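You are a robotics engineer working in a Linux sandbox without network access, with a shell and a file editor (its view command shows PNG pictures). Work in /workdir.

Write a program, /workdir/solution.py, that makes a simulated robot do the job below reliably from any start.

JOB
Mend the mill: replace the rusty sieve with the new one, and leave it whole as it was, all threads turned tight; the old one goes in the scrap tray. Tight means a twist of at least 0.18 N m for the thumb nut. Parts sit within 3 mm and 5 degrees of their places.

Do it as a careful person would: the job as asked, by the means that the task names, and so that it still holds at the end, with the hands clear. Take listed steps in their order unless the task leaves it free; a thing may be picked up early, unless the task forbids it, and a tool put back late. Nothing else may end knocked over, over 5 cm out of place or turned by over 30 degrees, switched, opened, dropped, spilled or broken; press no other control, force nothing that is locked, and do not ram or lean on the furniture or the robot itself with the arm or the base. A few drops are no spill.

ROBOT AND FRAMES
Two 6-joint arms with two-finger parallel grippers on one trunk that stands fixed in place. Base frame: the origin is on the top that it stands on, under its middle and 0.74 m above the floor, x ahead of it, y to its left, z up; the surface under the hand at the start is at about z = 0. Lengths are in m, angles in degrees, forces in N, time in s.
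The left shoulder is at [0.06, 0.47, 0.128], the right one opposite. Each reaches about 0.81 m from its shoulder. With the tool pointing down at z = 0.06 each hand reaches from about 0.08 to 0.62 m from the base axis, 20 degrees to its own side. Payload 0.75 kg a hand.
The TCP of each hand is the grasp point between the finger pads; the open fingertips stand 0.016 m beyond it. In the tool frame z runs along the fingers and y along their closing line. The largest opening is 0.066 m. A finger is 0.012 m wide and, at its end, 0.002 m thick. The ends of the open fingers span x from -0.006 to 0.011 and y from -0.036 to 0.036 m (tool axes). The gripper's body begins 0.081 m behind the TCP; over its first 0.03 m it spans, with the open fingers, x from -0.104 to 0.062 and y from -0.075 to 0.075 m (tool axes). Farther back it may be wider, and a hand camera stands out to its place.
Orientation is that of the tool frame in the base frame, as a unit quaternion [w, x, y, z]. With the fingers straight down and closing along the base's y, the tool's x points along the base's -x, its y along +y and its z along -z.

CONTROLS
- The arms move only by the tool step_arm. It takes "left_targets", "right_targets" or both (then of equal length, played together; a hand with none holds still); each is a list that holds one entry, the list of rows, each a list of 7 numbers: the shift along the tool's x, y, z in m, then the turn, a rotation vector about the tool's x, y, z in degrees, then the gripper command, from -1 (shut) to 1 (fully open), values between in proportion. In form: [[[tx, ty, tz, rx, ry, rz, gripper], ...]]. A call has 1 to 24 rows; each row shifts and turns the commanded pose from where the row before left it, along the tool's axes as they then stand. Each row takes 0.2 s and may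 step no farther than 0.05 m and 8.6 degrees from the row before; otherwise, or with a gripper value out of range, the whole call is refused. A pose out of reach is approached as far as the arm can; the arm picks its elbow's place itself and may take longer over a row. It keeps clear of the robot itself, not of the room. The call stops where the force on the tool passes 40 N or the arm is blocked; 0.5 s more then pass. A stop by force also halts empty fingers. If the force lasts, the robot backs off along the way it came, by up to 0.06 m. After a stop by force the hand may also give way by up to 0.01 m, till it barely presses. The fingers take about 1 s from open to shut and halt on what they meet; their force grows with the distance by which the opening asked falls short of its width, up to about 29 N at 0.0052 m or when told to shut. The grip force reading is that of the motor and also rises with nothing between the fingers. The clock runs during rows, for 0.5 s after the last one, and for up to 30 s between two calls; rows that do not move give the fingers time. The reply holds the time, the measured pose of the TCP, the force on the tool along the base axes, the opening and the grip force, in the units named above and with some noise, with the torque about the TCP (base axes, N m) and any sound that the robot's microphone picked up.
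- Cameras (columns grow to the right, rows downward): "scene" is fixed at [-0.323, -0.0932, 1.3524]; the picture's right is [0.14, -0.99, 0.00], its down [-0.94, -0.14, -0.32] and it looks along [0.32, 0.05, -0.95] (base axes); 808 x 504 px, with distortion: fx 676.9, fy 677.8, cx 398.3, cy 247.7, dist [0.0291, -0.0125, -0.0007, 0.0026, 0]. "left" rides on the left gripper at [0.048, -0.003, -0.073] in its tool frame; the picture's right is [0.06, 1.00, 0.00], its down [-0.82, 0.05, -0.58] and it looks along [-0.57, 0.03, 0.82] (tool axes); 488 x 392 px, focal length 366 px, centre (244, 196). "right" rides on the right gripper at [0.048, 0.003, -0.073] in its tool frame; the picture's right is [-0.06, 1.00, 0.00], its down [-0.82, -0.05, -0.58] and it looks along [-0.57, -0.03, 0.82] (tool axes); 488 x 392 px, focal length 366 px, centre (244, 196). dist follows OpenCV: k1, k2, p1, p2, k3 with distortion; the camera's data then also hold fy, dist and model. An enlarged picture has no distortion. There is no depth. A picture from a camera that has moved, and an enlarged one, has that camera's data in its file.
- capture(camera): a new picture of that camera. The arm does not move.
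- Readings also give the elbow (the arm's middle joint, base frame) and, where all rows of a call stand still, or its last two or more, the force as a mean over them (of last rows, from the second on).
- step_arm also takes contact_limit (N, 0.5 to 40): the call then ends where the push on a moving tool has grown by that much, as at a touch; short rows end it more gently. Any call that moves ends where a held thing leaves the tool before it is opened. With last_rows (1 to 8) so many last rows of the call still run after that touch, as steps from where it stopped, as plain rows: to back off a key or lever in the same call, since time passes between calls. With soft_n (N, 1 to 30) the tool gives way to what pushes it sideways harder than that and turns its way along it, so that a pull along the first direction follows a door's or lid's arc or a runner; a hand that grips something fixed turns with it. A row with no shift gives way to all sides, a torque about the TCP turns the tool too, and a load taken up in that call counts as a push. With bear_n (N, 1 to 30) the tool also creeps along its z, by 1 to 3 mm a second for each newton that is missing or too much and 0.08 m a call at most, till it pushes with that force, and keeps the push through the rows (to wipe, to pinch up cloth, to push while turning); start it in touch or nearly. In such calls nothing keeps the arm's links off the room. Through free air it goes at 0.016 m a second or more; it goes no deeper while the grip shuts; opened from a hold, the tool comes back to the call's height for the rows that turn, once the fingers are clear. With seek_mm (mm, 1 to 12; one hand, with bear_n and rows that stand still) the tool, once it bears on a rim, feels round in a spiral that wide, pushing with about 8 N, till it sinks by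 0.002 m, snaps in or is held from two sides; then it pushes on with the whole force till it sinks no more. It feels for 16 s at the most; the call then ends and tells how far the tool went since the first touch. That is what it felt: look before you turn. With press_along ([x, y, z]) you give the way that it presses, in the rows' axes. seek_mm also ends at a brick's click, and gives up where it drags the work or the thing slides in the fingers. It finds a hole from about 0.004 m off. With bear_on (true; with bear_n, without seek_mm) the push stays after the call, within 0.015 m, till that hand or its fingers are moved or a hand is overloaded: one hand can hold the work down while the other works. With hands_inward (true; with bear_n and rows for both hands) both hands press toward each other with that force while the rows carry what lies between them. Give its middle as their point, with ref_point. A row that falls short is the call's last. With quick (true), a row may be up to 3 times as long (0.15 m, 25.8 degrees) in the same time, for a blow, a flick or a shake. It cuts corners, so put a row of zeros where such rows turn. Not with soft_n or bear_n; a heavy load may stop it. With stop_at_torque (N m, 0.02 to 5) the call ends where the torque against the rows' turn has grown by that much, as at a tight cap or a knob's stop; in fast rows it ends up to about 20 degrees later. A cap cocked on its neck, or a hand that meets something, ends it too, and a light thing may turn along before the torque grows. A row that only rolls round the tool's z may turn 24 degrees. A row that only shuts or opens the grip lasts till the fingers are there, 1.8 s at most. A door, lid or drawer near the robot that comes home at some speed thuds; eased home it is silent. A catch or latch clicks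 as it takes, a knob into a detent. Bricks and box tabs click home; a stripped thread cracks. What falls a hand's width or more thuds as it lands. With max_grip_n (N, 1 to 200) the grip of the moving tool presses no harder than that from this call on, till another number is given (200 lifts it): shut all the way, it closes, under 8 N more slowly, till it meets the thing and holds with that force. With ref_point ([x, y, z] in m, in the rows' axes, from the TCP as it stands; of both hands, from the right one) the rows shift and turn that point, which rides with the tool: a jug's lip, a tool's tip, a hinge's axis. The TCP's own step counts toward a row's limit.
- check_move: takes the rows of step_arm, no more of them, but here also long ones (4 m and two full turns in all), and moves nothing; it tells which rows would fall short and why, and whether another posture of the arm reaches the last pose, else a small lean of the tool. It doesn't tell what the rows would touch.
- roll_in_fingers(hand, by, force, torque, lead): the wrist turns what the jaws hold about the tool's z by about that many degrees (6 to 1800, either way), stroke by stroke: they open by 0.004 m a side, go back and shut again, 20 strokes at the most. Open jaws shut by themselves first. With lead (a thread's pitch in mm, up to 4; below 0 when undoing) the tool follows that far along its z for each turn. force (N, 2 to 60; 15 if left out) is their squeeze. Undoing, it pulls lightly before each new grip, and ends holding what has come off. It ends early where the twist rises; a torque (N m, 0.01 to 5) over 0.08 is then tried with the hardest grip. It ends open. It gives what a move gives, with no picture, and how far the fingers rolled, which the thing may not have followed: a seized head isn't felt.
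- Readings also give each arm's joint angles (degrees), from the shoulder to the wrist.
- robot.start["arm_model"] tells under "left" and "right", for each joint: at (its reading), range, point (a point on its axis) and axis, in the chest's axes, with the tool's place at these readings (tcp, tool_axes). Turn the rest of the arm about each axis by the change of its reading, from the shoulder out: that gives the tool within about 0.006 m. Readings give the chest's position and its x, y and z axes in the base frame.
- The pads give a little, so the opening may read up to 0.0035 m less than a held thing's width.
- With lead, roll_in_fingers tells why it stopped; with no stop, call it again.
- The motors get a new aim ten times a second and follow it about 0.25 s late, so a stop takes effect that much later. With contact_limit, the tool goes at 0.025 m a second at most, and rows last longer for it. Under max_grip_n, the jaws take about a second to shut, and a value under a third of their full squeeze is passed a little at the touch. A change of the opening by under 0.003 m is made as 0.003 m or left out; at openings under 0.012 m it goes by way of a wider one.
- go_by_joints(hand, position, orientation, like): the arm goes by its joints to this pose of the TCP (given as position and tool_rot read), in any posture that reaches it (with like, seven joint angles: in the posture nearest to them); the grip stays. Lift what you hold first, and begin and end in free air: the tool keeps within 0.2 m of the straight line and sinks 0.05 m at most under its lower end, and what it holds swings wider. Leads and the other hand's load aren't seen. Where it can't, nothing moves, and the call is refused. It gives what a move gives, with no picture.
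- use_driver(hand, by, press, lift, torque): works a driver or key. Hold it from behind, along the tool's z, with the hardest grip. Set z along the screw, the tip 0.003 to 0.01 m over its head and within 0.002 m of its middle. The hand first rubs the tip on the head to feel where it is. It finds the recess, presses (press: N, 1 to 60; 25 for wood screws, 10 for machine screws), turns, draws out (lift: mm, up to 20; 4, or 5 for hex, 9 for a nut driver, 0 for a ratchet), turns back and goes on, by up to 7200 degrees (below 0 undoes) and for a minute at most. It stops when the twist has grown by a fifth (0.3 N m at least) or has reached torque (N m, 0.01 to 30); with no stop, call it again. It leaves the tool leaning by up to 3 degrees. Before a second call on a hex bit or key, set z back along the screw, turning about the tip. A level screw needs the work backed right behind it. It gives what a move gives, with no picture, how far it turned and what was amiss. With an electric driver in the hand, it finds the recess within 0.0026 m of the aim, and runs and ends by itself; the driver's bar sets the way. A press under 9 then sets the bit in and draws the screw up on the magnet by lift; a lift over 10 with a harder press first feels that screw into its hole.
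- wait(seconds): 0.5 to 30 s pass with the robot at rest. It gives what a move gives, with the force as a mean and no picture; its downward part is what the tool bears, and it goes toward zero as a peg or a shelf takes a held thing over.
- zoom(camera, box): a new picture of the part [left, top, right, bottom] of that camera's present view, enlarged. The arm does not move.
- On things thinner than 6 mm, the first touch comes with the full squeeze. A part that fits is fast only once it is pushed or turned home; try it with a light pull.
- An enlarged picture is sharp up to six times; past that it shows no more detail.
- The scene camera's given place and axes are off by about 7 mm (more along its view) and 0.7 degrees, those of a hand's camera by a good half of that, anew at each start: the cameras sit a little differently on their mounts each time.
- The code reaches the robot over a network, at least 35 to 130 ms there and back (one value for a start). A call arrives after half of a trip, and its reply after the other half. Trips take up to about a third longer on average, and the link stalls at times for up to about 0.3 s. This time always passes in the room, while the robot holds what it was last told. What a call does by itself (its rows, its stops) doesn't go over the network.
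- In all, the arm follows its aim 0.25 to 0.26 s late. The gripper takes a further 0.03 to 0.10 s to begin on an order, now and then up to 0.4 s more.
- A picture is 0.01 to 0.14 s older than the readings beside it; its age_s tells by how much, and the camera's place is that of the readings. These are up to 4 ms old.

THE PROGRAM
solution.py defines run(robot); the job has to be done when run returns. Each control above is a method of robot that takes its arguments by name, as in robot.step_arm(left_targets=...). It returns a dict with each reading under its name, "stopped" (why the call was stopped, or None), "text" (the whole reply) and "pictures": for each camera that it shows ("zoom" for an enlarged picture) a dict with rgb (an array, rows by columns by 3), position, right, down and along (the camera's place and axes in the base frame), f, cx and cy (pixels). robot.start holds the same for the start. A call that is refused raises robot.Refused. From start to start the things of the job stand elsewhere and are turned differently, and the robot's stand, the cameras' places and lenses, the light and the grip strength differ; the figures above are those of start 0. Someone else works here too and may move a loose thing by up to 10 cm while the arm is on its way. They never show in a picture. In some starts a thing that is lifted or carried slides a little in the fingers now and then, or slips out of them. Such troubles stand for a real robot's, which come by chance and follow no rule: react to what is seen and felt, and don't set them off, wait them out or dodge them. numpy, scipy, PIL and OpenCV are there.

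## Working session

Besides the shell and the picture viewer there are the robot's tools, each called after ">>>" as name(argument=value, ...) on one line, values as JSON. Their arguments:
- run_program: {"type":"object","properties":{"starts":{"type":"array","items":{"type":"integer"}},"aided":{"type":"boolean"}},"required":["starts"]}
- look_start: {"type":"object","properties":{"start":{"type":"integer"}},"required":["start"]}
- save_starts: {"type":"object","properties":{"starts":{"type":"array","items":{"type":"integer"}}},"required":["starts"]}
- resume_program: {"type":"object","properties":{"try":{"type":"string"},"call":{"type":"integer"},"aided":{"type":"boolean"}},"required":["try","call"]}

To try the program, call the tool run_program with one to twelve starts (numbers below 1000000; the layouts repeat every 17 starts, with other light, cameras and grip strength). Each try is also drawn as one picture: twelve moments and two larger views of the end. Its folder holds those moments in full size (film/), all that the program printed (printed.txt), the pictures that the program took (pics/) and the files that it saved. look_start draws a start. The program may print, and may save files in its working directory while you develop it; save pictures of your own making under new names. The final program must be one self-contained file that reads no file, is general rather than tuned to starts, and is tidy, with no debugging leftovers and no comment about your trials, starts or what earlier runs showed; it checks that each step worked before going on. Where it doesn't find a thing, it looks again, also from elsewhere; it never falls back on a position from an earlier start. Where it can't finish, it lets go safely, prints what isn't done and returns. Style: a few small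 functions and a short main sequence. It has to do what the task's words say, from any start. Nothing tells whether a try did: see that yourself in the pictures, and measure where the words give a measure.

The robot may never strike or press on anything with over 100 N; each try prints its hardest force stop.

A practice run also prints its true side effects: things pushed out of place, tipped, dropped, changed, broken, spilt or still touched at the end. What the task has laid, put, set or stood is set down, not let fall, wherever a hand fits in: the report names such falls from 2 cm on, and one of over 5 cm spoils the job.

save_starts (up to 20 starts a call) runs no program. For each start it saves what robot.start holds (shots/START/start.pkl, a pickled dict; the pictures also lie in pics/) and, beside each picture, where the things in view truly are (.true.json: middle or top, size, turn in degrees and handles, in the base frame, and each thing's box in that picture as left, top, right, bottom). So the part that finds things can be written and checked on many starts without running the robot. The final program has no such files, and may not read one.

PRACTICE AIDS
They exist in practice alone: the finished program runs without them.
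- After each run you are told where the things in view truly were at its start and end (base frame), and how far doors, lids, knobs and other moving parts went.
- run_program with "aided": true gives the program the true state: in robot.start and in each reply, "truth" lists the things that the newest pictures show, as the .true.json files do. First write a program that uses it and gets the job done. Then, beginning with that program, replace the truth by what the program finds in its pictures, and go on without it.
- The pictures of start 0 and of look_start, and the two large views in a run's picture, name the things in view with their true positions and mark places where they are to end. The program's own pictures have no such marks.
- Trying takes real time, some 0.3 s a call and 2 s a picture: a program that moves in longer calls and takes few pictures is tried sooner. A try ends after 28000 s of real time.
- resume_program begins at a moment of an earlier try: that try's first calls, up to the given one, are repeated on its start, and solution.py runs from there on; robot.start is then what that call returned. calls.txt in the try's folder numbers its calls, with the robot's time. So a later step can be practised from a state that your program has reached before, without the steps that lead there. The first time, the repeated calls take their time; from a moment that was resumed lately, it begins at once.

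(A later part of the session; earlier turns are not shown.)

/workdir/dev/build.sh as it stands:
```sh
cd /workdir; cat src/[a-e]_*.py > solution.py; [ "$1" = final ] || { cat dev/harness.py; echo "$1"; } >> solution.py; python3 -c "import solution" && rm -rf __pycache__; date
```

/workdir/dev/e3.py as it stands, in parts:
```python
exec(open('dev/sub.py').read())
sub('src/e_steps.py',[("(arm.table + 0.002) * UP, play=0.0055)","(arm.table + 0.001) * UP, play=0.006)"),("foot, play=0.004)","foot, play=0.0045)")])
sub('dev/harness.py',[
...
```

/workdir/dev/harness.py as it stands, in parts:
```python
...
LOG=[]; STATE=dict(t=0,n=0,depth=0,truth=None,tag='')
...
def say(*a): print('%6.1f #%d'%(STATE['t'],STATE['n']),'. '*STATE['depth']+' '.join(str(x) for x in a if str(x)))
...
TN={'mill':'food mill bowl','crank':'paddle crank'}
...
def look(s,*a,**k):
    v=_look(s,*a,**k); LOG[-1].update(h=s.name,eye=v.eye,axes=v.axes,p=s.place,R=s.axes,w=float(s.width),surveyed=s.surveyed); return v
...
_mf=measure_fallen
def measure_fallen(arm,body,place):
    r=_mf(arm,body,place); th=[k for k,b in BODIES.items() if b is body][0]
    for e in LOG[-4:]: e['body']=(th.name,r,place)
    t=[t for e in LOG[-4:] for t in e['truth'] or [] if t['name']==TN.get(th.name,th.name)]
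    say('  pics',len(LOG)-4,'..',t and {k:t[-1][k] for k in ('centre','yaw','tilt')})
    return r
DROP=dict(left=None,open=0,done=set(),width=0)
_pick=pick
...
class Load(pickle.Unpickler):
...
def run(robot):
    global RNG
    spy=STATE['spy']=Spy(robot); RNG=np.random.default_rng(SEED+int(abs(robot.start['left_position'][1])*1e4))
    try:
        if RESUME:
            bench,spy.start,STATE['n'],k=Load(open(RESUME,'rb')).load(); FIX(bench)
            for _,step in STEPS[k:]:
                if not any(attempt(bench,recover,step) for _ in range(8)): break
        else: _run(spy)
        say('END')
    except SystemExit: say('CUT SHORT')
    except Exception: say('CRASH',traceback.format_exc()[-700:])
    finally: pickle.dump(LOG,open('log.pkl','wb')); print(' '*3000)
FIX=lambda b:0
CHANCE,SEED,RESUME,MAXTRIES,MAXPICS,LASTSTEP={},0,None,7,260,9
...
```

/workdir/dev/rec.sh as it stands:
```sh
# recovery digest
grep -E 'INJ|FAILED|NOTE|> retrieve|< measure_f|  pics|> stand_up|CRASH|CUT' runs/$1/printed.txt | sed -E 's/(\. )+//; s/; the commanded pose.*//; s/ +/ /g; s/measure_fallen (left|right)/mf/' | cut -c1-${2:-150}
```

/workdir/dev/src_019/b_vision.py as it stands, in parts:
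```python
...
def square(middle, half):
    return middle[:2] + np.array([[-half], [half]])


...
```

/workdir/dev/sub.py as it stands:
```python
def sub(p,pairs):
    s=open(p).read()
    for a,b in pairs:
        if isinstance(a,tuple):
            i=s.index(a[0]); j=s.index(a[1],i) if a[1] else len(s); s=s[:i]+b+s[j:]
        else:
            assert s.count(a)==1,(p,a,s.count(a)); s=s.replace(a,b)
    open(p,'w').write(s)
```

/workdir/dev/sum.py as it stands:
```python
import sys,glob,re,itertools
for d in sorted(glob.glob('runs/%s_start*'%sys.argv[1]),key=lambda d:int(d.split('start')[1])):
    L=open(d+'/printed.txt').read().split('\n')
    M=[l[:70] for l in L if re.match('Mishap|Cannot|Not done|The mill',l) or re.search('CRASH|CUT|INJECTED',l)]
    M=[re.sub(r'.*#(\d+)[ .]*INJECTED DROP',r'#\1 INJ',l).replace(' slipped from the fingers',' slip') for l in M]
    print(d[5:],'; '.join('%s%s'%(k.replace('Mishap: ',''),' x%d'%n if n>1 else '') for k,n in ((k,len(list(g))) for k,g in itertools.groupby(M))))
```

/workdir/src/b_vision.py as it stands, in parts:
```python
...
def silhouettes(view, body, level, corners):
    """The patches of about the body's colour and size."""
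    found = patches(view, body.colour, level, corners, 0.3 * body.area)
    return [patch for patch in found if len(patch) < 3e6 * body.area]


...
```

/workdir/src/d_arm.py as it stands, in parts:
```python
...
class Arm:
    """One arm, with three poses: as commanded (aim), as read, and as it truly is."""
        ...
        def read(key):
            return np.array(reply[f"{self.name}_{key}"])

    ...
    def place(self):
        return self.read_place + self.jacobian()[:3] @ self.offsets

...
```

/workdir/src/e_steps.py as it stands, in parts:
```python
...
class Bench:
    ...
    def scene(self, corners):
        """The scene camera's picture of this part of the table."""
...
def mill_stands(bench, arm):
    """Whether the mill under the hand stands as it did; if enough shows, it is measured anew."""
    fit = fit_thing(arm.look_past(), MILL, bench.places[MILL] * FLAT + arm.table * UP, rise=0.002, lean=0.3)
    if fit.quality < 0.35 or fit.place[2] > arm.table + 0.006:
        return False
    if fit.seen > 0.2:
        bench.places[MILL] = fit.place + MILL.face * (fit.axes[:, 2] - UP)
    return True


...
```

>>> run_program(starts=[1,3,4,5,6,7], aided=true)

```text
start 1: the program ran to its end; ended at 337 s after 306 calls; force stops 0; side effects: none; picture: runs/023_start1/film.png
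truly, at the start (base frame, m): food mill bowl middle [0.2, -0.124, 0.046], turned 99.0 degrees; new sieve middle [0.277, 0.17, 0.012], turned 75.0 degrees; paddle crank middle [0.197, -0.062, 0.088], turned 79.0 degrees; thumb nut middle [0.192, -0.076, 0.091], turned 99.0 degrees; rusty sieve middle [0.192, -0.076, 0.048], turned 99.0 degrees; scrap top [0.043, 0.176, 0.004], turned 86.0 degrees; scrap tray middle [0.043, 0.176, 0.011], turned 86.0 degrees
truly, at the end (base frame, m): food mill bowl middle [0.201, -0.123, 0.046], turned 99.0 degrees; new sieve middle [0.277, 0.17, 0.012], turned 75.0 degrees; paddle crank middle [0.188, -0.076, 0.091], turned 87.0 degrees; brass collar middle [0.281, -0.334, 0.006], turned 53.0 degrees; thumb nut middle [0.2, -0.265, 0.01], turned -140.0 degrees; rusty sieve middle [0.192, -0.075, 0.048], turned 99.0 degrees; scrap top [0.043, 0.176, 0.004], turned 86.0 degrees; food mill leaflet middle [-0.184, -0.159, 0.133], turned 84.0 degrees; scrap tray middle [0.043, 0.176, 0.011], turned 86.0 degrees

start 3: the program ran to its end; ended at 387 s after 349 calls; force stops 0; side effects: none; picture: runs/023_start3/film.png
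truly, at the start (base frame, m): food mill bowl middle [0.192, 0.084, 0.046], turned -93.0 degrees; new sieve middle [0.009, -0.202, 0.012], turned -96.0 degrees; paddle crank middle [0.184, 0.023, 0.088], turned -113.0 degrees; thumb nut middle [0.191, 0.035, 0.091], turned -93.0 degrees; rusty sieve middle [0.191, 0.035, 0.048], turned -93.0 degrees; scrap top [0.209, -0.186, 0.004], turned -79.0 degrees; food mill leaflet middle [0.469, 0.018, 0.133], turned -100.0 degrees; scrap tray middle [0.209, -0.186, 0.011], turned -79.0 degrees
truly, at the end (base frame, m): food mill bowl middle [0.192, 0.083, 0.046], turned -92.0 degrees; new sieve middle [0.009, -0.202, 0.012], turned -96.0 degrees; paddle crank middle [0.196, 0.037, 0.084], turned -59.0 degrees; brass collar middle [0.199, 0.262, 0.006], turned -78.0 degrees; thumb nut middle [0.286, 0.194, 0.01], turned -13.0 degrees; rusty sieve middle [0.192, 0.034, 0.048], turned -92.0 degrees; scrap top [0.209, -0.186, 0.004], turned -79.0 degrees; scrap tray middle [0.209, -0.186, 0.011], turned -79.0 degrees; food mill leaflet middle [0.469, 0.018, 0.133], turned -100.0 degrees

start 4: the program ran to its end; ended at 364 s after 359 calls; force stops 0; side effects: none; picture: runs/023_start4/film.png
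truly, at the start (base frame, m): food mill bowl middle [0.21, 0.118, 0.046], turned -88.0 degrees; new sieve middle [0.021, -0.238, 0.012], turned -76.0 degrees; paddle crank middle [0.207, 0.056, 0.088], turned -108.0 degrees; thumb nut middle [0.213, 0.069, 0.091], turned -88.0 degrees; rusty sieve middle [0.213, 0.069, 0.048], turned -88.0 degrees; scrap top [0.234, -0.237, 0.004], turned -54.0 degrees; food mill leaflet middle [0.494, -0.037, 0.133], turned -91.0 degrees; scrap tray middle [0.234, -0.237, 0.011], turned -54.0 degrees
truly, at the end (base frame, m): food mill bowl middle [0.212, 0.112, 0.046], turned -88.0 degrees; new sieve middle [0.021, -0.238, 0.012], turned -76.0 degrees; paddle crank middle [0.211, 0.065, 0.084], turned -44.0 degrees; brass collar middle [0.4, 0.25, 0.006], turned -53.0 degrees; thumb nut middle [0.294, 0.237, 0.01], turned -94.0 degrees; rusty sieve middle [0.215, 0.063, 0.048], turned -88.0 degrees; scrap top [0.234, -0.237, 0.004], turned -54.0 degrees; scrap tray middle [0.234, -0.237, 0.011], turned -54.0 degrees; food mill leaflet middle [0.494, -0.037, 0.133], turned -91.0 degrees

start 5: the program ran to its end; ended at 349 s after 324 calls; force stops 0; side effects: none; picture: runs/023_start5/film.png
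truly, at the start (base frame, m): food mill bowl middle [0.19, 0.113, 0.046], turned -100.0 degrees; new sieve middle [0.034, -0.176, 0.012], turned -125.0 degrees; paddle crank middle [0.174, 0.053, 0.088], turned -120.0 degrees; thumb nut middle [0.182, 0.064, 0.091], turned -100.0 degrees; rusty sieve middle [0.182, 0.064, 0.048], turned -100.0 degrees; scrap top [0.241, -0.196, 0.004], turned -63.0 degrees; food mill leaflet middle [0.473, -0.013, 0.133], turned -89.0 degrees; scrap tray middle [0.241, -0.196, 0.011], turned -63.0 degrees
truly, at the end (base frame, m): food mill bowl middle [0.189, 0.11, 0.046], turned -100.0 degrees; new sieve middle [0.034, -0.176, 0.012], turned -125.0 degrees; paddle crank middle [0.192, 0.062, 0.091], turned -97.0 degrees; brass collar middle [0.362, 0.28, 0.006], turned -56.0 degrees; thumb nut middle [0.26, 0.233, 0.01], turned -143.0 degrees; rusty sieve middle [0.182, 0.061, 0.048], turned -100.0 degrees; scrap top [0.241, -0.196, 0.004], turned -63.0 degrees; scrap tray middle [0.241, -0.196, 0.011], turned -63.0 degrees; food mill leaflet middle [0.473, -0.013, 0.133], turned -89.0 degrees

start 6: the program ran to its end; ended at 341 s after 318 calls; force stops 0; side effects: none; picture: runs/023_start6/film.png
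truly, at the start (base frame, m): food mill bowl middle [0.201, 0.096, 0.046], turned -111.0 degrees; new sieve middle [0.026, -0.171, 0.012], turned -88.0 degrees; paddle crank middle [0.174, 0.04, 0.088], turned -131.0 degrees; thumb nut middle [0.185, 0.049, 0.091], turned -111.0 degrees; rusty sieve middle [0.185, 0.049, 0.048], turned -111.0 degrees; scrap top [0.213, -0.194, 0.004], turned -97.0 degrees; food mill leaflet middle [0.478, 0.065, 0.133], turned -85.0 degrees; scrap tray middle [0.213, -0.194, 0.011], turned -97.0 degrees; canning jar middle [0.54, 0.47, 0.059], turned -76.0 degrees
truly, at the end (base frame, m): food mill bowl middle [0.201, 0.094, 0.046], turned -110.0 degrees; new sieve middle [0.026, -0.171, 0.012], turned -88.0 degrees; paddle crank middle [0.193, 0.048, 0.091], turned -105.0 degrees; thumb nut middle [0.26, 0.223, 0.01], turned -98.0 degrees; rusty sieve middle [0.185, 0.047, 0.048], turned -110.0 degrees; scrap top [0.213, -0.194, 0.004], turned -97.0 degrees; scrap tray middle [0.213, -0.194, 0.011], turned -97.0 degrees; food mill leaflet middle [0.478, 0.065, 0.133], turned -85.0 degrees

start 7: the program ran to its end; ended at 357 s after 341 calls; force stops 0; side effects: none; picture: runs/023_start7/film.png
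truly, at the start (base frame, m): food mill bowl middle [0.19, 0.076, 0.046], turned -101.0 degrees; new sieve middle [0.02, -0.232, 0.012], turned -75.0 degrees; paddle crank middle [0.174, 0.016, 0.088], turned -121.0 degrees; thumb nut middle [0.182, 0.027, 0.091], turned -101.0 degrees; rusty sieve middle [0.182, 0.027, 0.048], turned -101.0 degrees; scrap top [0.207, -0.268, 0.004], turned -94.0 degrees; food mill leaflet middle [0.471, 0.029, 0.133], turned -83.0 degrees; scrap tray middle [0.207, -0.268, 0.011], turned -94.0 degrees
truly, at the end (base frame, m): food mill bowl middle [0.188, 0.073, 0.046], turned -99.0 degrees; new sieve middle [0.02, -0.232, 0.012], turned -75.0 degrees; paddle crank middle [0.193, 0.063, 0.111], turned -95.0 degrees; brass collar middle [0.271, 0.303, 0.006], turned -63.0 degrees; thumb nut middle [0.255, 0.199, 0.01], turned 152.0 degrees; rusty sieve middle [0.181, 0.024, 0.048], turned -99.0 degrees; scrap top [0.207, -0.268, 0.004], turned -94.0 degrees; scrap tray middle [0.207, -0.268, 0.011], turned -94.0 degrees; food mill leaflet middle [0.471, 0.029, 0.133], turned -83.0 degrees
```

```bash
cd /workdir; python3 dev/sum.py 023 | cut -c1-300; grep -A14 CRASH runs/023_start1/printed.txt | cut -c1-200
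```

```text
023_start1 #299 INJ crank 0.059; the crank slip.;  337.1 #306 CRASH r>
023_start3 #342 INJ crank 0.113; the crank slip.;  386.7 #349 CRASH r>
023_start4 #351 INJ crank 0.103; the crank slip.;  364.0 #359 CRASH r>
023_start5 #316 INJ crank 0.089; the crank slip.;  349.0 #324 CRASH r>
023_start6 #311 INJ crank 0.091; the crank slip.;  340.5 #318 CRASH r>
023_start7 #333 INJ crank 0.052; the crank slip.;  356.8 #341 CRASH r>
 337.1 #306 CRASH r>
    if not (attempt(bench, step) or any(attempt(bench, recover, step) for _ in range(8))):
                                        ~~~~~~~^^^^^^^^^^^^^^^^^^^^^^
  File "solution.py", line 1414, in attempt
    return _attempt(bench,*steps)
  File "solution.py", line 1280, in attempt
    step(bench)
    ~~~~^^^^^^^
  File "solution.py", line 1194, in recover
    retrieve(bench, strays[0])
    ~~~~~~~~^^^^^^^^^^^^^^^^^^
  File "solution.py", line 1327, in g
    try: r=f(*a,**k)
           ~^^^^^^^^
  File "solution.py", line 1165, in retrieve
```

```bash
cd /workdir && grep -A24 CRASH runs/023_start1/printed.txt | tail -10| cut -c1-200; grep -n "^def " src/b_vision.py | tail -8; ls runs/023_start*/state*
```

```text
    retrieve(bench, strays[0])
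    ~~~~~~~~^^^^^^^^^^^^^^^^^^
  File "solution.py", line 1327, in g
    try: r=f(*a,**k)
           ~^^^^^^^^
  File "solution.py", line 1165, in retrieve
    pose = measure_fallen(arm, BODIES[part], place * FLAT + 0.05 * UP, 0.33)
TypeError: measure_fallen() takes 3 positional arguments but 4 were given

                                                                                                                                                                                                        
162:def fit_thing(view, thing, place, axes=np.eye(3), rise=0.001, lean=0.5):
173:def patches(view, colour, level, corners, least):
181:def find_square(view, thing, level, corners):
189:def find_in(view, thing, level, corners=WORKSPACE):
207:def red_bearing(view, middle, radius, least):
216:def silhouettes(view, body, level, corners):
222:def touching_planes(view, patch):
229:def fit_body(planes, body):
runs/023_start1/state_0.pkl
runs/023_start1/state_301.pkl
runs/023_start1/state_75.pkl
runs/023_start3/state_0.pkl
runs/023_start3/state_344.pkl
runs/023_start3/state_78.pkl
runs/023_start4/state_0.pkl
runs/023_start4/state_353.pkl
runs/023_start4/state_77.pkl
runs/023_start5/state_0.pkl
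runs/023_start5/state_318.pkl
runs/023_start5/state_77.pkl
runs/023_start6/state_0.pkl
runs/023_start6/state_313.pkl
runs/023_start6/state_76.pkl
runs/023_start7/state_0.pkl
runs/023_start7/state_335.pkl
runs/023_start7/state_78.pkl
```

```bash
cd /workdir && python3 - <<'EOF'
exec(open('dev/sub.py').read())
sub('dev/harness.py',[("def measure_fallen(arm,body,place):\n    r=_mf(arm,body,place)","def measure_fallen(arm,body,place,*a):\n    r=_mf(arm,body,place,*a)"),
("            bench,spy.start,STATE['n'],k=Load(open(RESUME,'rb')).load(); FIX(bench)",
"""            import glob
            st=robot.start; S=[(Load(open(f,'rb')).load(),f) for f in glob.glob(RESUME)]
            (bench,spy.start,STATE['n'],k),f=min(S,key=lambda s:sum(np.abs(a.read_place-st[a.name+'_position']).sum() for a in s[0][0].arms)); say('RESUMED',f); FIX(bench)""")])
EOF
sh dev/build.sh "CHANCE={('rusty sieve',True):1}; LASTSTEP=2; MAXTRIES=5; MAXPICS=140; RESUME='/workdir/runs/023_*/state_3*.pkl'"
```

```text
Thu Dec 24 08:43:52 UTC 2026
```

>>> resume_program(try="023_start3", call=344, aided=true)

```text
start 3: the program ran to its end; ended at 851 s after 394 calls; force stops 0; side effects: none; picture: runs/024_start3/film.png
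truly, at the start (base frame, m): food mill bowl middle [0.192, 0.084, 0.046], turned -93.0 degrees; new sieve middle [0.009, -0.202, 0.012], turned -96.0 degrees; paddle crank middle [0.184, 0.023, 0.088], turned -113.0 degrees; thumb nut middle [0.191, 0.035, 0.091], turned -93.0 degrees; rusty sieve middle [0.191, 0.035, 0.048], turned -93.0 degrees; scrap top [0.209, -0.186, 0.004], turned -79.0 degrees; food mill leaflet middle [0.469, 0.018, 0.133], turned -100.0 degrees; scrap tray middle [0.209, -0.186, 0.011], turned -79.0 degrees
truly, at the end (base frame, m): food mill bowl middle [0.194, 0.077, 0.046], turned -94.0 degrees; new sieve middle [0.009, -0.202, 0.012], turned -96.0 degrees; paddle crank middle [0.286, 0.419, 0.048], turned 44.0 degrees; brass collar middle [0.199, 0.262, 0.006], turned -78.0 degrees; thumb nut middle [0.286, 0.194, 0.01], turned -13.0 degrees; rusty sieve middle [0.211, -0.185, 0.016], turned -107.0 degrees; scrap top [0.209, -0.186, 0.004], turned -79.0 degrees; scrap tray middle [0.209, -0.186, 0.011], turned -79.0 degrees; canning jar middle [0.51, 0.58, 0.059], turned -101.0 degrees; canning jar middle [0.54, 0.47, 0.059], turned -76.0 degrees; food mill leaflet middle [0.469, 0.018, 0.133], turned -100.0 degrees
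```

>>> resume_program(try="023_start7", call=335, aided=true)

```text
start 7: the program ran to its end; ended at 735 s after 360 calls; force stops 0; side effects: none; picture: runs/025_start7/film.png
truly, at the start (base frame, m): food mill bowl middle [0.19, 0.076, 0.046], turned -101.0 degrees; new sieve middle [0.02, -0.232, 0.012], turned -75.0 degrees; paddle crank middle [0.174, 0.016, 0.088], turned -121.0 degrees; thumb nut middle [0.182, 0.027, 0.091], turned -101.0 degrees; rusty sieve middle [0.182, 0.027, 0.048], turned -101.0 degrees; scrap top [0.207, -0.268, 0.004], turned -94.0 degrees; food mill leaflet middle [0.471, 0.029, 0.133], turned -83.0 degrees; scrap tray middle [0.207, -0.268, 0.011], turned -94.0 degrees
truly, at the end (base frame, m): food mill bowl middle [0.188, 0.073, 0.046], turned -99.0 degrees; new sieve middle [0.02, -0.232, 0.012], turned -75.0 degrees; paddle crank middle [0.193, 0.063, 0.111], turned -95.0 degrees; brass collar middle [0.271, 0.303, 0.006], turned -63.0 degrees; thumb nut middle [0.255, 0.199, 0.01], turned 152.0 degrees; rusty sieve middle [0.181, 0.024, 0.048], turned -99.0 degrees; scrap top [0.207, -0.268, 0.004], turned -94.0 degrees; scrap tray middle [0.207, -0.268, 0.011], turned -94.0 degrees; canning jar middle [0.54, 0.47, 0.059], turned -76.0 degrees
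```

```bash
cd /workdir; for r in 024_start3 025_start7; do echo $r; sh dev/rec.sh $r; done
```

```text
024_start3
 381.8 #345 > retrieve crank
 394.5 #358 < mf crank [191.6 32.3 50. ] 0.33 = [196.7 -19.4 58.3] [-508.4 -798.1 323.3]
 394.5 #358 pics 2 .. {'centre': [0.196, 0.037, 0.084], 'yaw': -59.0, 'tilt': 71}
 405.9 #367 < mf crank [196.7 -19.4 58.3] 0.22 = [196.6 -20.4 56.8] [-508.4 -798.1 323.3]
 405.9 #367 pics 6 .. {'centre': [0.196, 0.037, 0.084], 'yaw': -59.0, 'tilt': 71}
 405.9 #367 > stand_up left crank [196.6 -20.4 56.8] [-508.4 -798.1 323.3]
 457.2 #410 > retrieve crank
 478.1 #426 < mf crank [325. 405. 50.] 0.33 = [313.8 412.9 20.8] [-340.4 426.4 -838. ]
 478.1 #426 pics 13 .. {'centre': [0.316, 0.349, 0.013], 'yaw': 75.0, 'tilt': 135}
 491.5 #435 < mf crank [313.8 412.9 20.8] 0.22 = [316.6 409.5 25.6] [ 367. -455. 811.3]
 491.5 #435 pics 17 .. {'centre': [0.316, 0.349, 0.013], 'yaw': 75.0, 'tilt': 135}
 491.5 #435 > stand_up left crank [316.6 409.5 25.6] [ 367. -455. 811.3]
 517.5 #454 NOTE ['heard: thud', 'stopped in row 1 (left hand): the held thing left the tool
 517.5 #454 FAILED the crank slipped from the fingers
 518.9 #455 > retrieve crank
 574.6 #506 INJECTED DROP rusty sieve 0.111
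 578.1 #508 FAILED the rusty sieve slipped from the fingers
 581.6 #510 > retrieve rusty sieve
 593.1 #522 < mf rusty sieve [200.4 34. 50. ] 0.33 = [200.5 -12.2 82.6] [-101.9 566.6 817.7]
 593.1 #522 pics 32 .. {'centre': [0.201, -0.015, 0.077], 'yaw': -121.0, 'tilt': 34}
 604.2 #531 < mf rusty sieve [200.5 -12.2 82.6] 0.22 = [200.2 -12.7 82.5] [-101.9 566.6 817.7]
 604.2 #531 pics 36 .. {'centre': [0.201, -0.015, 0.077], 'yaw': -121.0, 'tilt': 34}
 604.2 #531 > stand_up left rusty sieve [200.2 -12.7 82.5] [-101.9 566.6 817.7]
 647.4 #563 > retrieve rusty sieve
 695.5 #605 FAILED the mill is not where it was
 725.6 #628 > retrieve rusty sieve
 851.2 #738 CUT SHORT
025_start7
 351.0 #336 > retrieve crank
 363.9 #350 pics 2 .. {'centre': [0.193, 0.063, 0.111], 'yaw': -95.0, 'tilt': 48}
 380.6 #363 pics 8 .. {'centre': [0.193, 0.063, 0.111], 'yaw': -95.0, 'tilt': 48}
 418.4 #401 pics 24 .. {'centre': [0.193, 0.063, 0.111], 'yaw': -95.0, 'tilt': 48}
 429.9 #411 pics 29 .. {'centre': [0.193, 0.063, 0.111], 'yaw': -95.0, 'tilt': 48}
 444.8 #424 FAILED the crank was not found
 448.1 #425 > retrieve crank
 459.3 #438 pics 41 .. {'centre': [0.193, 0.063, 0.111], 'yaw': -95.0, 'tilt': 48}
 476.0 #451 pics 47 .. {'centre': [0.193, 0.063, 0.111], 'yaw': -95.0, 'tilt': 48}
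 516.9 #492 pics 63 .. {'centre': [0.193, 0.063, 0.111], 'yaw': -95.0, 'tilt': 48}
 535.5 #508 pics 71 .. {'centre': [0.193, 0.063, 0.111], 'yaw': -95.0, 'tilt': 48}
 542.7 #514 FAILED the crank was not found
 546.0 #515 > retrieve crank
 557.1 #528 pics 80 .. {'centre': [0.193, 0.063, 0.111], 'yaw': -95.0, 'tilt': 48}
 573.7 #541 pics 86 .. {'centre': [0.193, 0.063, 0.111], 'yaw': -95.0, 'tilt': 48}
 614.5 #581 pics 102 .. {'centre': [0.193, 0.063, 0.111], 'yaw': -95.0, 'tilt': 48}
 625.9 #591 pics 107 .. {'centre': [0.193, 0.063, 0.111], 'yaw': -95.0, 'tilt': 48}
 640.5 #604 FAILED the crank was not found
 643.7 #605 > retrieve crank
 654.9 #618 pics 119 .. {'centre': [0.193, 0.063, 0.111], 'yaw': -95.0, 'tilt': 48}
 671.3 #631 pics 125 .. {'centre': [0.193, 0.063, 0.111], 'yaw': -95.0, 'tilt': 48}
 710.5 #672 pics 141 .. {'centre': [0.193, 0.063, 0.111], 'yaw': -95.0, 'tilt': 48}
 720.9 #682 pics 146 .. {'centre': [0.193, 0.063, 0.111], 'yaw': -95.0, 'tilt': 48}
 735.1 #695 FAILED the crank was not found
 735.1 #695 CUT SHORT
```

```bash
cd /workdir && python3 dev/show.py 4 0.75 025_7:2,3,4,5 024_3:6,8,13,15,17,18,19,20
```

```text
(no output)
```

View /workdir/dev/m.png

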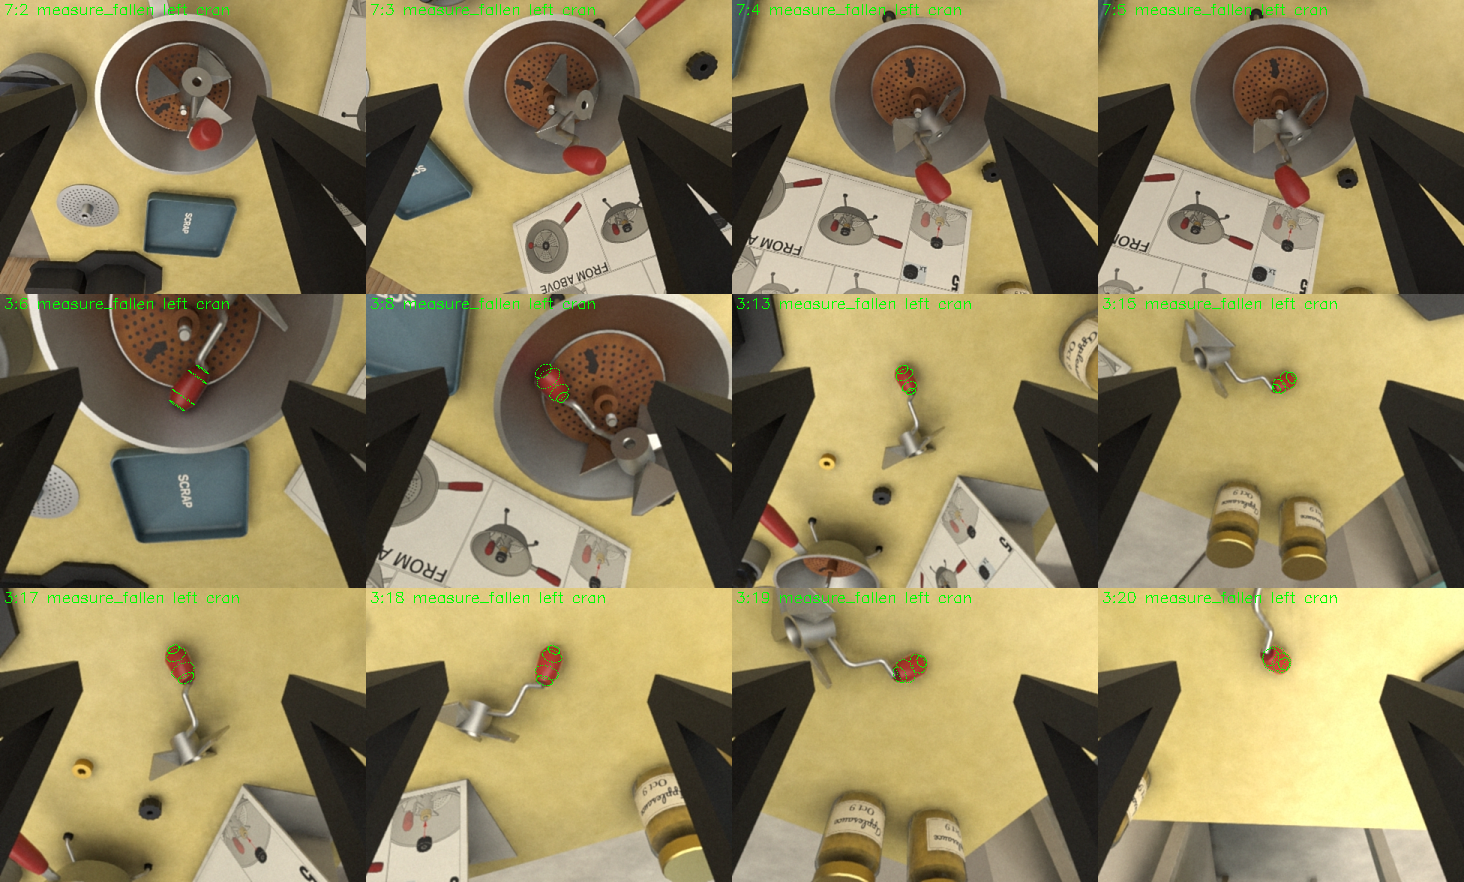

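```bash
cd /workdir && grep -A9 '> stand_up' runs/024_start3/printed.txt | cut -c1-330 | sed -E 's/(\. )+//'; ls runs/024_start3/film; grep -B14 -A3 'mill is not where' runs/024_start3/printed.txt | cut -c1-220 | sed -E 's/(\. )+//' | head -16
```

```text
 405.9 #367 > stand_up left crank [196.6 -20.4  56.8] [-508.4 -798.1  323.3]
 405.9 #367 > free_spot left crank
 405.9 #367 < free_spot left crank = [325.  405.   -1.2]
 425.1 #384 < sink left [196.4 -20.7  65.2] = None -1.5,0.4,49.7|-9,4 -0.4,-0.5,40.6|-5,3 0.2,-0.3,29.9|-5,2 0.2,0.0,17.9|0,-5 0.1,0.3,14.6|14,9 0.3,-0.2,14.2|20,6 0.9,-0.7,10.3|15,8 0.2,-0.3,4.9|15,12 -0.1,0.9,1.8|13,15 -0.2,0.8,1.5|14,9 0.3,0.2,1.4|15,13 0.6,-0.3,0.9|15,14 0.8,-0.3,-1.7|13,14
 432.4 #390 < rise left 0.03 = None -4.9,-4.2,-18.5|-12,-5 -2.3,-1.7,-16.5|-22,-6 0.1,0.4,-7.4|-21,-7 0.7,-1.0,4.7|-19,-7
 438.2 #393 > set_down left [325.  405.   -1.2] -51.14
 452.6 #406 < sink left [325.  412.8  85.9] = None 1.3,1.3,42.8|5,5 1.4,-0.2,30.3|4,4 0.3,-0.4,19.3|4,5 -0.3,0.2,9.4|4,5 0.4,0.1,4.8|4,4 -0.5,-0.1,2.3|4,6 0.3,-0.2,0.1|4,4 0.3,0.2,-1.5|5,5 0.6,0.4,-4.0|4,4 -1.0,-0.2,-5.1|4,3
 457.2 #410 < rise left 0.025 = None 0.2,-0.2,-13.2|-4,-8 1.4,0.2,-0.9|-4,-9
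 457.2 #410 > retrieve crank
 457.2 #410 > locate left mill
--
 491.5 #435 > stand_up left crank [316.6 409.5  25.6] [ 367.  -455.   811.3]
 491.5 #435 > free_spot left crank
 491.5 #435 < free_spot left crank = [325.  405.   -1.2]
 507.1 #446 < sink left [320.8 404.2  30.7] = None 1.7,-0.3,50.0|5,5 0.2,0.4,37.2|5,5 0.6,0.1,25.4|5,6 0.7,-0.1,13.3|5,6 0.4,-0.2,6.8|5,5 0.0,0.0,3.4|5,5 -0.2,0.0,1.0|5,5 -0.2,-0.2,0.3|5,4
 513.1 #451 < rise left 0.03 = None 0.3,0.3,-21.2|-4,-9 0.4,0.3,-9.2|-4,-10 -0.4,0.5,1.0|-4,-10
 516.1 #453 > set_down left [325.  405.   -1.2] 0
 517.5 #454 NOTE ['heard: thud', 'stopped in row 1 (left hand): the held thing left the tool; the commanded pose is now the measured one']
 517.5 #454 FAILED the crank slipped from the fingers
Mishap: the crank slipped from the fingers.
 517.5 #454 ATTEMPT 1 2
--
 604.2 #531 > stand_up left rusty sieve [200.2 -12.7  82.5] [-101.9  566.6  817.7]
 604.2 #531 > free_spot left rusty sieve
 604.2 #531 < free_spot left rusty sieve = [450.  330.   -1.2]
 619.6 #542 < sink left [200.  -11.3  93.7] = None -0.0,-0.2,53.5|10,6 -0.1,-0.6,42.0|13,6 -0.2,0.1,29.5|13,5 0.3,-1.4,17.8|13,6 0.5,-0.9,9.2|13,6 0.0,0.5,3.8|14,5 -0.8,-0.1,1.7|13,4 -0.8,0.1,-0.3|13,5
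 625.8 #547 < rise left 0.03 = None -0.9,0.4,-19.4|-13,-9 -0.8,-0.3,-6.6|-13,-8 -0.7,0.2,0.6|-13,-8
 630.8 #549 > set_down left [450.  330.   -1.2] -15.15
 642.8 #559 < sink left [455.  328.2  25.7] = None 1.0,-0.2,43.3|10,4 0.7,-0.1,30.8|10,4 -0.1,-0.1,18.2|10,3 1.1,-0.9,9.1|10,4 -0.5,0.2,5.2|11,4 0.2,-0.2,4.5|13,7 0.3,-0.2,4.4|15,12 0.3,-0.2,4.4|17,15
 647.4 #563 < rise left 0.025 = None 1.0,-0.6,-14.9|-10,-7 1.3,-0.4,-1.2|-10,-8
 647.4 #563 > retrieve rusty sieve
 647.4 #563 > locate left mill
00_0s.png
01_34s.png
02_70s.png
03_107s.png
04_150s.png
05_212s.png
06_294s.png
07_406s.png
08_556s.png
09_652s.png
10_762s.png
11_851s.png
 666.8 #580 > pick left rusty sieve
 666.8 #580 > locate left rusty sieve
 671.2 #583 < find_in rusty sieve -0.001221 = Fit([451.7 329.1  -0.9] tilt 0.6 q 0.85 seen 1.00) pic 47 true [451 332   0] yaw -51.0 tilt 0
 673.5 #586 < find_in rusty sieve -0.001221 = Fit([451.7 329.3  -0.8] tilt 0.3 q 0.86 seen 1.00) pic 48 true [451 332   0] yaw -51.0 tilt 0
 673.5 #586 < locate left rusty sieve = [451.7 329.3  -0.8]
 679.0 #591 < fit_thing rusty sieve [451.7 329.3  -0.8] = Fit([452.  329.2  -1. ] tilt 0.1 q 0.87 seen 0.58) pic 49 true [451 332   0] yaw -51.0 tilt 0
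 685.4 #597 < sink left [454.4 328.3  25. ] = None 0.6,-0.6,26.3|10,5 1.2,-0.8,14.6|11,4 0.5,-0.5,7.3|10,6 0.5,-0.5,3.6|10,5 0.1,-0.0,1.7|10,5 -0.5,0.2,0.1|11,5
 689.4 #600 < rise left 0.012 = None 0.2,0.3,-3.1|-10,-9 -0.5,0.5,1.3|-10,-10
 689.4 #600 > slip_on left -75
 695.5 #604 < fit_thing rusty sieve [192.8  27.3 126.8] = Fit([193.   27.4 126.8] tilt 0.3 q 0.76 seen 0.42) pic 50 true [193  29 128] yaw -106.0 tilt 1
 695.5 #604 hold [ 3.  -0.  24.9] -> [ 3.   0.2 24.9] w 0.0195 tilt [ 0.5 -0.3 -0. ]
 695.5 #604 > mill_stands left
 695.5 #605 < fit_thing mill [192.3  27.9  -1.2] = Fit([191.5  29.5  -0.9] tilt 0.0 q 0.25 seen 0.02) pic 51 true [194  78   0] yaw -94.0 tilt 0
 695.5 #605 < mill_stands left = False
 695.5 #605 FAILED the mill is not where it was
Mishap: the mill is not where it was.
```

```bash
cd /workdir && python3 - <<'EOF'
exec(open('dev/sub.py').read())
sub('dev/harness.py',[("DROP=dict(","""DEBUG=dict(on=0,b=None)
def peek(arm,tag):
    if DEBUG['on'] and PEEK:
        old,STATE['tag']=STATE['tag'],tag; arm.look(); DEBUG['b'].scene(square(arm.place*[1.1,1.1,0]+[.03,0,0],0.17)); STATE['tag']=old
        t=[t for e in LOG[-2:] for t in e['truth'] or [] if t['name']==TN.get(DEBUG['on'].name,DEBUG['on'].name)]
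        say('  peek',tag,len(LOG)-2,'w',arm.width,t and {k:t[-1][k] for k in ('centre','yaw','tilt')})
def wrapped(f,before=None,after=None):
    def g(*a,**k):
        before and before(*a); r=f(*a,**k); after and after(*a); return r
    return g
stand_up=wrapped(stand_up,lambda b,a,p,*x:DEBUG.update(on=p,b=b),lambda *a:DEBUG.update(on=0))
Arm.rise=wrapped(Arm.rise,lambda a,*x:peek(a,'prerise'))
Arm.sink=wrapped(Arm.sink,lambda a,*x:a.held and peek(a,'presink'),lambda a,*x:a.held and peek(a,'sunk'))
set_down=wrapped(set_down,lambda b,a,*x:peek(a,'lifted'))
back_off=wrapped(back_off,lambda b:DEBUG.update(on=0))
PEEK=0
DROP=dict(""")])
sub('src/e_steps.py',[('''    if fit.quality < 0.35 or fit.place[2] > arm.table + 0.006:
''','''    if fit.seen > 0.1 and (fit.quality < 0.35 or fit.place[2] > arm.table + 0.006):
''')])
sub('src/b_vision.py',[("3e6 * body.area","5e6 * body.area")])
EOF
sh dev/build.sh "PEEK=1; LASTSTEP=1; MAXTRIES=1; MAXPICS=60; RESUME='/workdir/runs/023_*/state_3*.pkl'"
```

```text
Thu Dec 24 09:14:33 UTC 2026
```

>>> resume_program(try="023_start3", call=344, aided=true)

```text
start 3: the program ran to its end; ended at 433 s after 47 calls; force stops 0; side effects: none; picture: runs/026_start3/film.png
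truly, at the start (base frame, m): food mill bowl middle [0.192, 0.084, 0.046], turned -93.0 degrees; new sieve middle [0.009, -0.202, 0.012], turned -96.0 degrees; paddle crank middle [0.184, 0.023, 0.088], turned -113.0 degrees; thumb nut middle [0.191, 0.035, 0.091], turned -93.0 degrees; rusty sieve middle [0.191, 0.035, 0.048], turned -93.0 degrees; scrap top [0.209, -0.186, 0.004], turned -79.0 degrees; food mill leaflet middle [0.469, 0.018, 0.133], turned -100.0 degrees; scrap tray middle [0.209, -0.186, 0.011], turned -79.0 degrees
truly, at the end (base frame, m): food mill bowl middle [0.191, 0.079, 0.046], turned -91.0 degrees; new sieve middle [0.009, -0.202, 0.012], turned -96.0 degrees; paddle crank middle [0.192, 0.034, 0.091], turned -83.0 degrees; brass collar middle [0.199, 0.262, 0.006], turned -78.0 degrees; thumb nut middle [0.286, 0.194, 0.01], turned -13.0 degrees; rusty sieve middle [0.192, 0.03, 0.048], turned -91.0 degrees; scrap top [0.209, -0.186, 0.004], turned -79.0 degrees; food mill leaflet middle [0.469, 0.018, 0.133], turned -100.0 degrees; scrap tray middle [0.209, -0.186, 0.011], turned -79.0 degrees
```

```bash
cd /workdir; sed -i 's/|  pics|/|  pics|  peek|/' dev/rec.sh; sh dev/rec.sh 026_start3
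```

```text
 381.8 #345 > retrieve crank
 394.4 #358 < mf crank [191.6 32.3 50. ] 0.33 = [196.6 -19.3 58.6] [-508.4 -798.1 323.3]
 394.4 #358 pics 2 .. {'centre': [0.196, 0.037, 0.084], 'yaw': -59.0, 'tilt': 71}
 406.5 #368 < mf crank [196.6 -19.3 58.6] 0.22 = [196.4 -20.4 56.9] [-508.4 -798.1 323.3]
 406.5 #368 pics 6 .. {'centre': [0.196, 0.037, 0.084], 'yaw': -59.0, 'tilt': 71}
 406.5 #368 > stand_up left crank [196.4 -20.4 56.9] [-508.4 -798.1 323.3]
 424.7 #385 peek prerise 10 w 0.0219 {'centre': [0.196, 0.034, 0.083], 'yaw': -58.0, 'tilt': 71}
 433.3 #391 NOTE ['stopped in row 3 (left hand): the held thing left the tool
 433.3 #391 FAILED the crank slipped from the fingers
 433.3 #391 CUT SHORT
```

>>> resume_program(try="023_start4", call=353, aided=true)

```text
start 4: the program ran to its end; ended at 483 s after 119 calls; force stops 0; side effects: none; picture: runs/027_start4/film.png
truly, at the start (base frame, m): food mill bowl middle [0.21, 0.118, 0.046], turned -88.0 degrees; new sieve middle [0.021, -0.238, 0.012], turned -76.0 degrees; paddle crank middle [0.207, 0.056, 0.088], turned -108.0 degrees; thumb nut middle [0.213, 0.069, 0.091], turned -88.0 degrees; rusty sieve middle [0.213, 0.069, 0.048], turned -88.0 degrees; scrap top [0.234, -0.237, 0.004], turned -54.0 degrees; food mill leaflet middle [0.494, -0.037, 0.133], turned -91.0 degrees; scrap tray middle [0.234, -0.237, 0.011], turned -54.0 degrees
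truly, at the end (base frame, m): food mill bowl middle [0.213, 0.111, 0.046], turned -88.0 degrees; new sieve middle [0.021, -0.238, 0.012], turned -76.0 degrees; paddle crank middle [0.291, 0.442, 0.013], turned 51.0 degrees; brass collar middle [0.4, 0.25, 0.006], turned -53.0 degrees; thumb nut middle [0.294, 0.237, 0.01], turned -94.0 degrees; rusty sieve middle [0.215, 0.061, 0.048], turned -88.0 degrees; scrap top [0.234, -0.237, 0.004], turned -54.0 degrees; canning jar middle [0.54, 0.47, 0.059], turned -76.0 degrees; scrap tray middle [0.234, -0.237, 0.011], turned -54.0 degrees
```

>>> resume_program(try="023_start5", call=318, aided=true)

```text
start 5: the program ran to its end; ended at 427 s after 81 calls; force stops 0; side effects: none; picture: runs/028_start5/film.png
truly, at the start (base frame, m): food mill bowl middle [0.19, 0.113, 0.046], turned -100.0 degrees; new sieve middle [0.034, -0.176, 0.012], turned -125.0 degrees; paddle crank middle [0.174, 0.053, 0.088], turned -120.0 degrees; thumb nut middle [0.182, 0.064, 0.091], turned -100.0 degrees; rusty sieve middle [0.182, 0.064, 0.048], turned -100.0 degrees; scrap top [0.241, -0.196, 0.004], turned -63.0 degrees; food mill leaflet middle [0.473, -0.013, 0.133], turned -89.0 degrees; scrap tray middle [0.241, -0.196, 0.011], turned -63.0 degrees
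truly, at the end (base frame, m): food mill bowl middle [0.189, 0.11, 0.046], turned -100.0 degrees; new sieve middle [0.034, -0.176, 0.012], turned -125.0 degrees; paddle crank middle [0.37, 0.478, 0.048], turned -130.0 degrees; brass collar middle [0.362, 0.28, 0.006], turned -56.0 degrees; thumb nut middle [0.26, 0.233, 0.01], turned -143.0 degrees; rusty sieve middle [0.181, 0.061, 0.048], turned -100.0 degrees; scrap top [0.241, -0.196, 0.004], turned -63.0 degrees; canning jar middle [0.51, 0.58, 0.059], turned -101.0 degrees; canning jar middle [0.54, 0.47, 0.059], turned -76.0 degrees; scrap tray middle [0.241, -0.196, 0.011], turned -63.0 degrees
```

>>> resume_program(try="023_start7", call=335, aided=true)

```text
start 7: the program ran to its end; ended at 435 s after 85 calls; force stops 0; side effects: none; picture: runs/029_start7/film.png
truly, at the start (base frame, m): food mill bowl middle [0.19, 0.076, 0.046], turned -101.0 degrees; new sieve middle [0.02, -0.232, 0.012], turned -75.0 degrees; paddle crank middle [0.174, 0.016, 0.088], turned -121.0 degrees; thumb nut middle [0.182, 0.027, 0.091], turned -101.0 degrees; rusty sieve middle [0.182, 0.027, 0.048], turned -101.0 degrees; scrap top [0.207, -0.268, 0.004], turned -94.0 degrees; food mill leaflet middle [0.471, 0.029, 0.133], turned -83.0 degrees; scrap tray middle [0.207, -0.268, 0.011], turned -94.0 degrees
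truly, at the end (base frame, m): food mill bowl middle [0.188, 0.073, 0.046], turned -99.0 degrees; new sieve middle [0.02, -0.232, 0.012], turned -75.0 degrees; paddle crank middle [0.321, 0.422, 0.048], turned 95.0 degrees; brass collar middle [0.271, 0.303, 0.006], turned -63.0 degrees; thumb nut middle [0.255, 0.199, 0.01], turned 152.0 degrees; rusty sieve middle [0.181, 0.024, 0.048], turned -99.0 degrees; scrap top [0.207, -0.268, 0.004], turned -94.0 degrees; canning jar middle [0.54, 0.47, 0.059], turned -76.0 degrees; canning jar middle [0.51, 0.58, 0.059], turned -101.0 degrees; scrap tray middle [0.207, -0.268, 0.011], turned -94.0 degrees; food mill leaflet middle [0.471, 0.029, 0.133], turned -83.0 degrees
```

```bash
cd /workdir; for r in 027_start4 028_start5 029_start7; do echo $r; sh dev/rec.sh $r; done
```

```text
027_start4
 358.9 #354 > retrieve crank
 371.6 #368 < mf crank [216.4 64.3 50. ] 0.33 = [231.2 12.6 54.3] [-283. -921.1 267.3]
 371.6 #368 pics 2 .. {'centre': [0.211, 0.065, 0.084], 'yaw': -44.0, 'tilt': 70}
 382.4 #376 < mf crank [231.2 12.6 54.3] 0.22 = [230.3 12.7 55.5] [-283. -921.1 267.3]
 382.4 #376 pics 6 .. {'centre': [0.211, 0.065, 0.084], 'yaw': -44.0, 'tilt': 70}
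 382.4 #376 > stand_up left crank [230.3 12.7 55.5] [-283. -921.1 267.3]
 395.4 #390 peek prerise 10 w 0.0223 {'centre': [0.213, 0.064, 0.085], 'yaw': -44.0, 'tilt': 71}
 407.8 #401 peek lifted 12 w 0.022 {'centre': [0.303, 0.455, 0.219], 'yaw': -76.0, 'tilt': 7}
 412.1 #406 peek presink 14 w 0.022 {'centre': [0.295, 0.387, 0.087], 'yaw': -24.0, 'tilt': 76}
 420.7 #417 peek sunk 16 w 0.0217 {'centre': [0.292, 0.366, 0.049], 'yaw': 22.0, 'tilt': 105}
 422.6 #421 peek prerise 18 w 0.0409 {'centre': [0.294, 0.373, 0.013], 'yaw': 43.0, 'tilt': 135}
 426.1 #424 > retrieve crank
 445.7 #441 < mf crank [320. 415. 50.] 0.33 = [325. 430.4 20.6] [ 66.6 -590. 804.7]
 445.7 #441 pics 23 .. {'centre': [0.294, 0.373, 0.013], 'yaw': 43.0, 'tilt': 135}
 458.1 #450 < mf crank [325. 430.4 20.6] 0.22 = [325.3 429.8 21. ] [ 66.6 -590. 804.7]
 458.1 #450 pics 27 .. {'centre': [0.294, 0.373, 0.013], 'yaw': 43.0, 'tilt': 135}
 458.1 #450 > stand_up left crank [325.3 429.8 21. ] [ 66.6 -590. 804.7]
 477.6 #468 peek prerise 31 w 0.022 {'centre': [0.293, 0.373, 0.013], 'yaw': 43.0, 'tilt': 135}
 483.4 #472 NOTE ['stopped in row 6 (left hand): the held thing left the tool
 483.4 #472 FAILED the crank slipped from the fingers
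 483.4 #472 CUT SHORT
028_start5
 343.8 #319 > retrieve crank
 357.4 #333 < mf crank [179.2 58. 50. ] 0.33 = [168. -0.3 104.9] [-421.4 -160. 892.7]
 357.4 #333 pics 2 .. {'centre': [0.192, 0.062, 0.091], 'yaw': -97.0, 'tilt': 31}
 370.2 #342 < mf crank [168. -0.3 104.9] 0.22 = [166.8 -0.8 105.9] [-441.5 -239.7 864.7]
 370.2 #342 pics 6 .. {'centre': [0.192, 0.062, 0.091], 'yaw': -97.0, 'tilt': 31}
 370.2 #342 > stand_up left crank [166.8 -0.8 105.9] [-441.5 -239.7 864.7]
 385.4 #357 peek prerise 10 w 0.0219 {'centre': [0.191, 0.062, 0.091], 'yaw': -97.0, 'tilt': 32}
 395.4 #365 peek lifted 12 w 0.0216 {'centre': [0.341, 0.482, 0.218], 'yaw': -102.0, 'tilt': 13}
 398.6 #369 peek presink 14 w 0.0216 {'centre': [0.35, 0.474, 0.088], 'yaw': -132.0, 'tilt': 42}
 407.6 #380 peek sunk 16 w 0.0213 {'centre': [0.371, 0.478, 0.05], 'yaw': -131.0, 'tilt': 3}
 409.7 #384 peek prerise 18 w 0.0402 {'centre': [0.37, 0.478, 0.048], 'yaw': -130.0, 'tilt': 0}
 412.8 #386 > retrieve crank
 426.7 #399 CUT SHORT
029_start7
 351.0 #336 > retrieve crank
 364.3 #350 < mf crank [180.9 24.3 50. ] 0.33 = [196.7 52.1 175.5] [ 65.7 719.5 691.3]
 364.3 #350 pics 2 .. {'centre': [0.193, 0.063, 0.111], 'yaw': -95.0, 'tilt': 48}
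 374.5 #359 < mf crank [196.7 52.1 175.5] 0.22 = [196.9 52.7 175.7] [155.4 677.1 719.3]
 374.5 #359 pics 6 .. {'centre': [0.193, 0.063, 0.111], 'yaw': -95.0, 'tilt': 48}
 374.5 #359 > stand_up left crank [196.9 52.7 175.7] [155.4 677.1 719.3]
 389.4 #375 peek prerise 10 w 0.0226 {'centre': [0.194, 0.062, 0.111], 'yaw': -94.0, 'tilt': 48}
 397.8 #382 peek lifted 12 w 0.0226 {'centre': [0.299, 0.485, 0.202], 'yaw': -92.0, 'tilt': 50}
 404.6 #387 peek presink 14 w 0.0226 {'centre': [0.322, 0.425, 0.095], 'yaw': 96.0, 'tilt': 5}
 414.6 #400 peek sunk 16 w 0.0226 {'centre': [0.321, 0.423, 0.048], 'yaw': 96.0, 'tilt': 1}
 416.6 #404 peek prerise 18 w 0.0415 {'centre': [0.321, 0.422, 0.048], 'yaw': 95.0, 'tilt': 0}
 420.3 #407 > retrieve crank
 434.8 #420 CUT SHORT
```

```bash
cd /workdir && python3 dev/show.py 6 0.55 027_4:10,12,14,16,18,31,11,13,15,17,19,32 028_5:10,12,14,16 029_7:12,14; grep -A12 '> stand_up' runs/028_start5/printed.txt | grep -E 'set_down|sink' | cut -c1-400;  grep -A12 '> stand_up' runs/027_start4/printed.txt | grep -E 'set_down|sink|rise l' | cut -c1-400
```

```text
 383.4 #353 . . < sink left [166.5  -0.9 114.3] = None -0.7,1.5,39.7|-8,4 -0.4,-0.3,29.4|-0,5 -0.5,0.2,18.2|4,4 -0.7,-0.3,15.3|9,5 0.2,0.2,6.4|10,4 0.3,0.5,3.8|10,5 0.6,0.1,1.7|10,6 -0.3,-0.5,-0.8|14,4
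 395.4 #365 . . > set_down left [340.  430.   -0.5] -10.16
 398.6 #369 . . .   peek presink 14 w 0.0216 {'centre': [0.35, 0.474, 0.088], 'yaw': -132.0, 'tilt': 42}
 407.6 #378 . . . < sink left [343.8 429.3  90.9] = None 1.7,-1.2,42.4|7,12 0.8,0.6,29.5|6,10 1.7,0.8,16.2|6,7 -0.6,0.6,7.8|6,6 -0.1,-0.3,4.7|6,7 0.5,-0.4,1.7|6,6 -0.4,-0.3,-0.2|6,6 -0.0,-0.3,-2.2|6,6 -0.6,-0.0,-4.7|6,6
 393.5 #386 . . < sink left [230.2  12.3  63.8] = None 0.6,0.5,33.7|-8,2 -0.1,-0.7,23.9|-4,2 -0.2,-0.2,18.4|-8,9 -0.4,-0.3,13.5|-0,12 -0.6,0.1,10.0|10,14 -1.3,0.6,3.5|8,14 -1.3,1.2,-1.6|9,8
 401.4 #395 . . < rise left 0.03 = None -2.3,-0.7,-22.1|-13,-7 -1.9,-0.6,-14.9|-17,-7 0.3,-0.4,-4.5|-19,0 0.4,0.2,-3.5|-24,-6 0.6,0.6,-0.3|-24,-9
 407.8 #401 . . > set_down left [320.  415.   -0.6] -54.49
 412.1 #406 . . .   peek presink 14 w 0.022 {'centre': [0.295, 0.387, 0.087], 'yaw': -24.0, 'tilt': 76}
 420.7 #415 . . . < sink left [320.  423.   86.1] = None -0.0,0.0,38.0|5,5 1.9,-0.3,29.1|4,8 0.5,0.4,16.8|4,8 0.2,0.2,8.8|4,7 0.3,0.9,4.9|4,7 -0.7,-0.4,1.7|4,7 -0.4,-0.1,-0.5|3,8 -0.2,-0.1,-2.1|4,7 -0.3,-0.4,-5.1|3,8
 426.1 #424 . . . < rise left 0.025 = None -2.3,0.6,-16.5|-4,-11 -0.2,0.4,-4.7|-4,-9 0.7,0.3,1.3|-4,-9
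 475.7 #464 . . < sink left [326.1 423.1  26. ] = None 0.8,-0.2,54.8|4,6 0.6,0.4,43.3|5,7 0.4,-0.4,30.5|4,7 0.8,-0.6,19.1|4,5 0.4,0.0,9.0|4,6 0.1,0.3,4.9|4,6 0.3,0.1,2.3|4,7 -0.9,0.1,0.3|4,6
 481.2 #471 . . < rise left 0.03 = None -1.2,0.4,-22.4|-4,-11 -0.4,0.5,-9.7|-4,-12 -0.7,0.5,0.7|-4,-12
```

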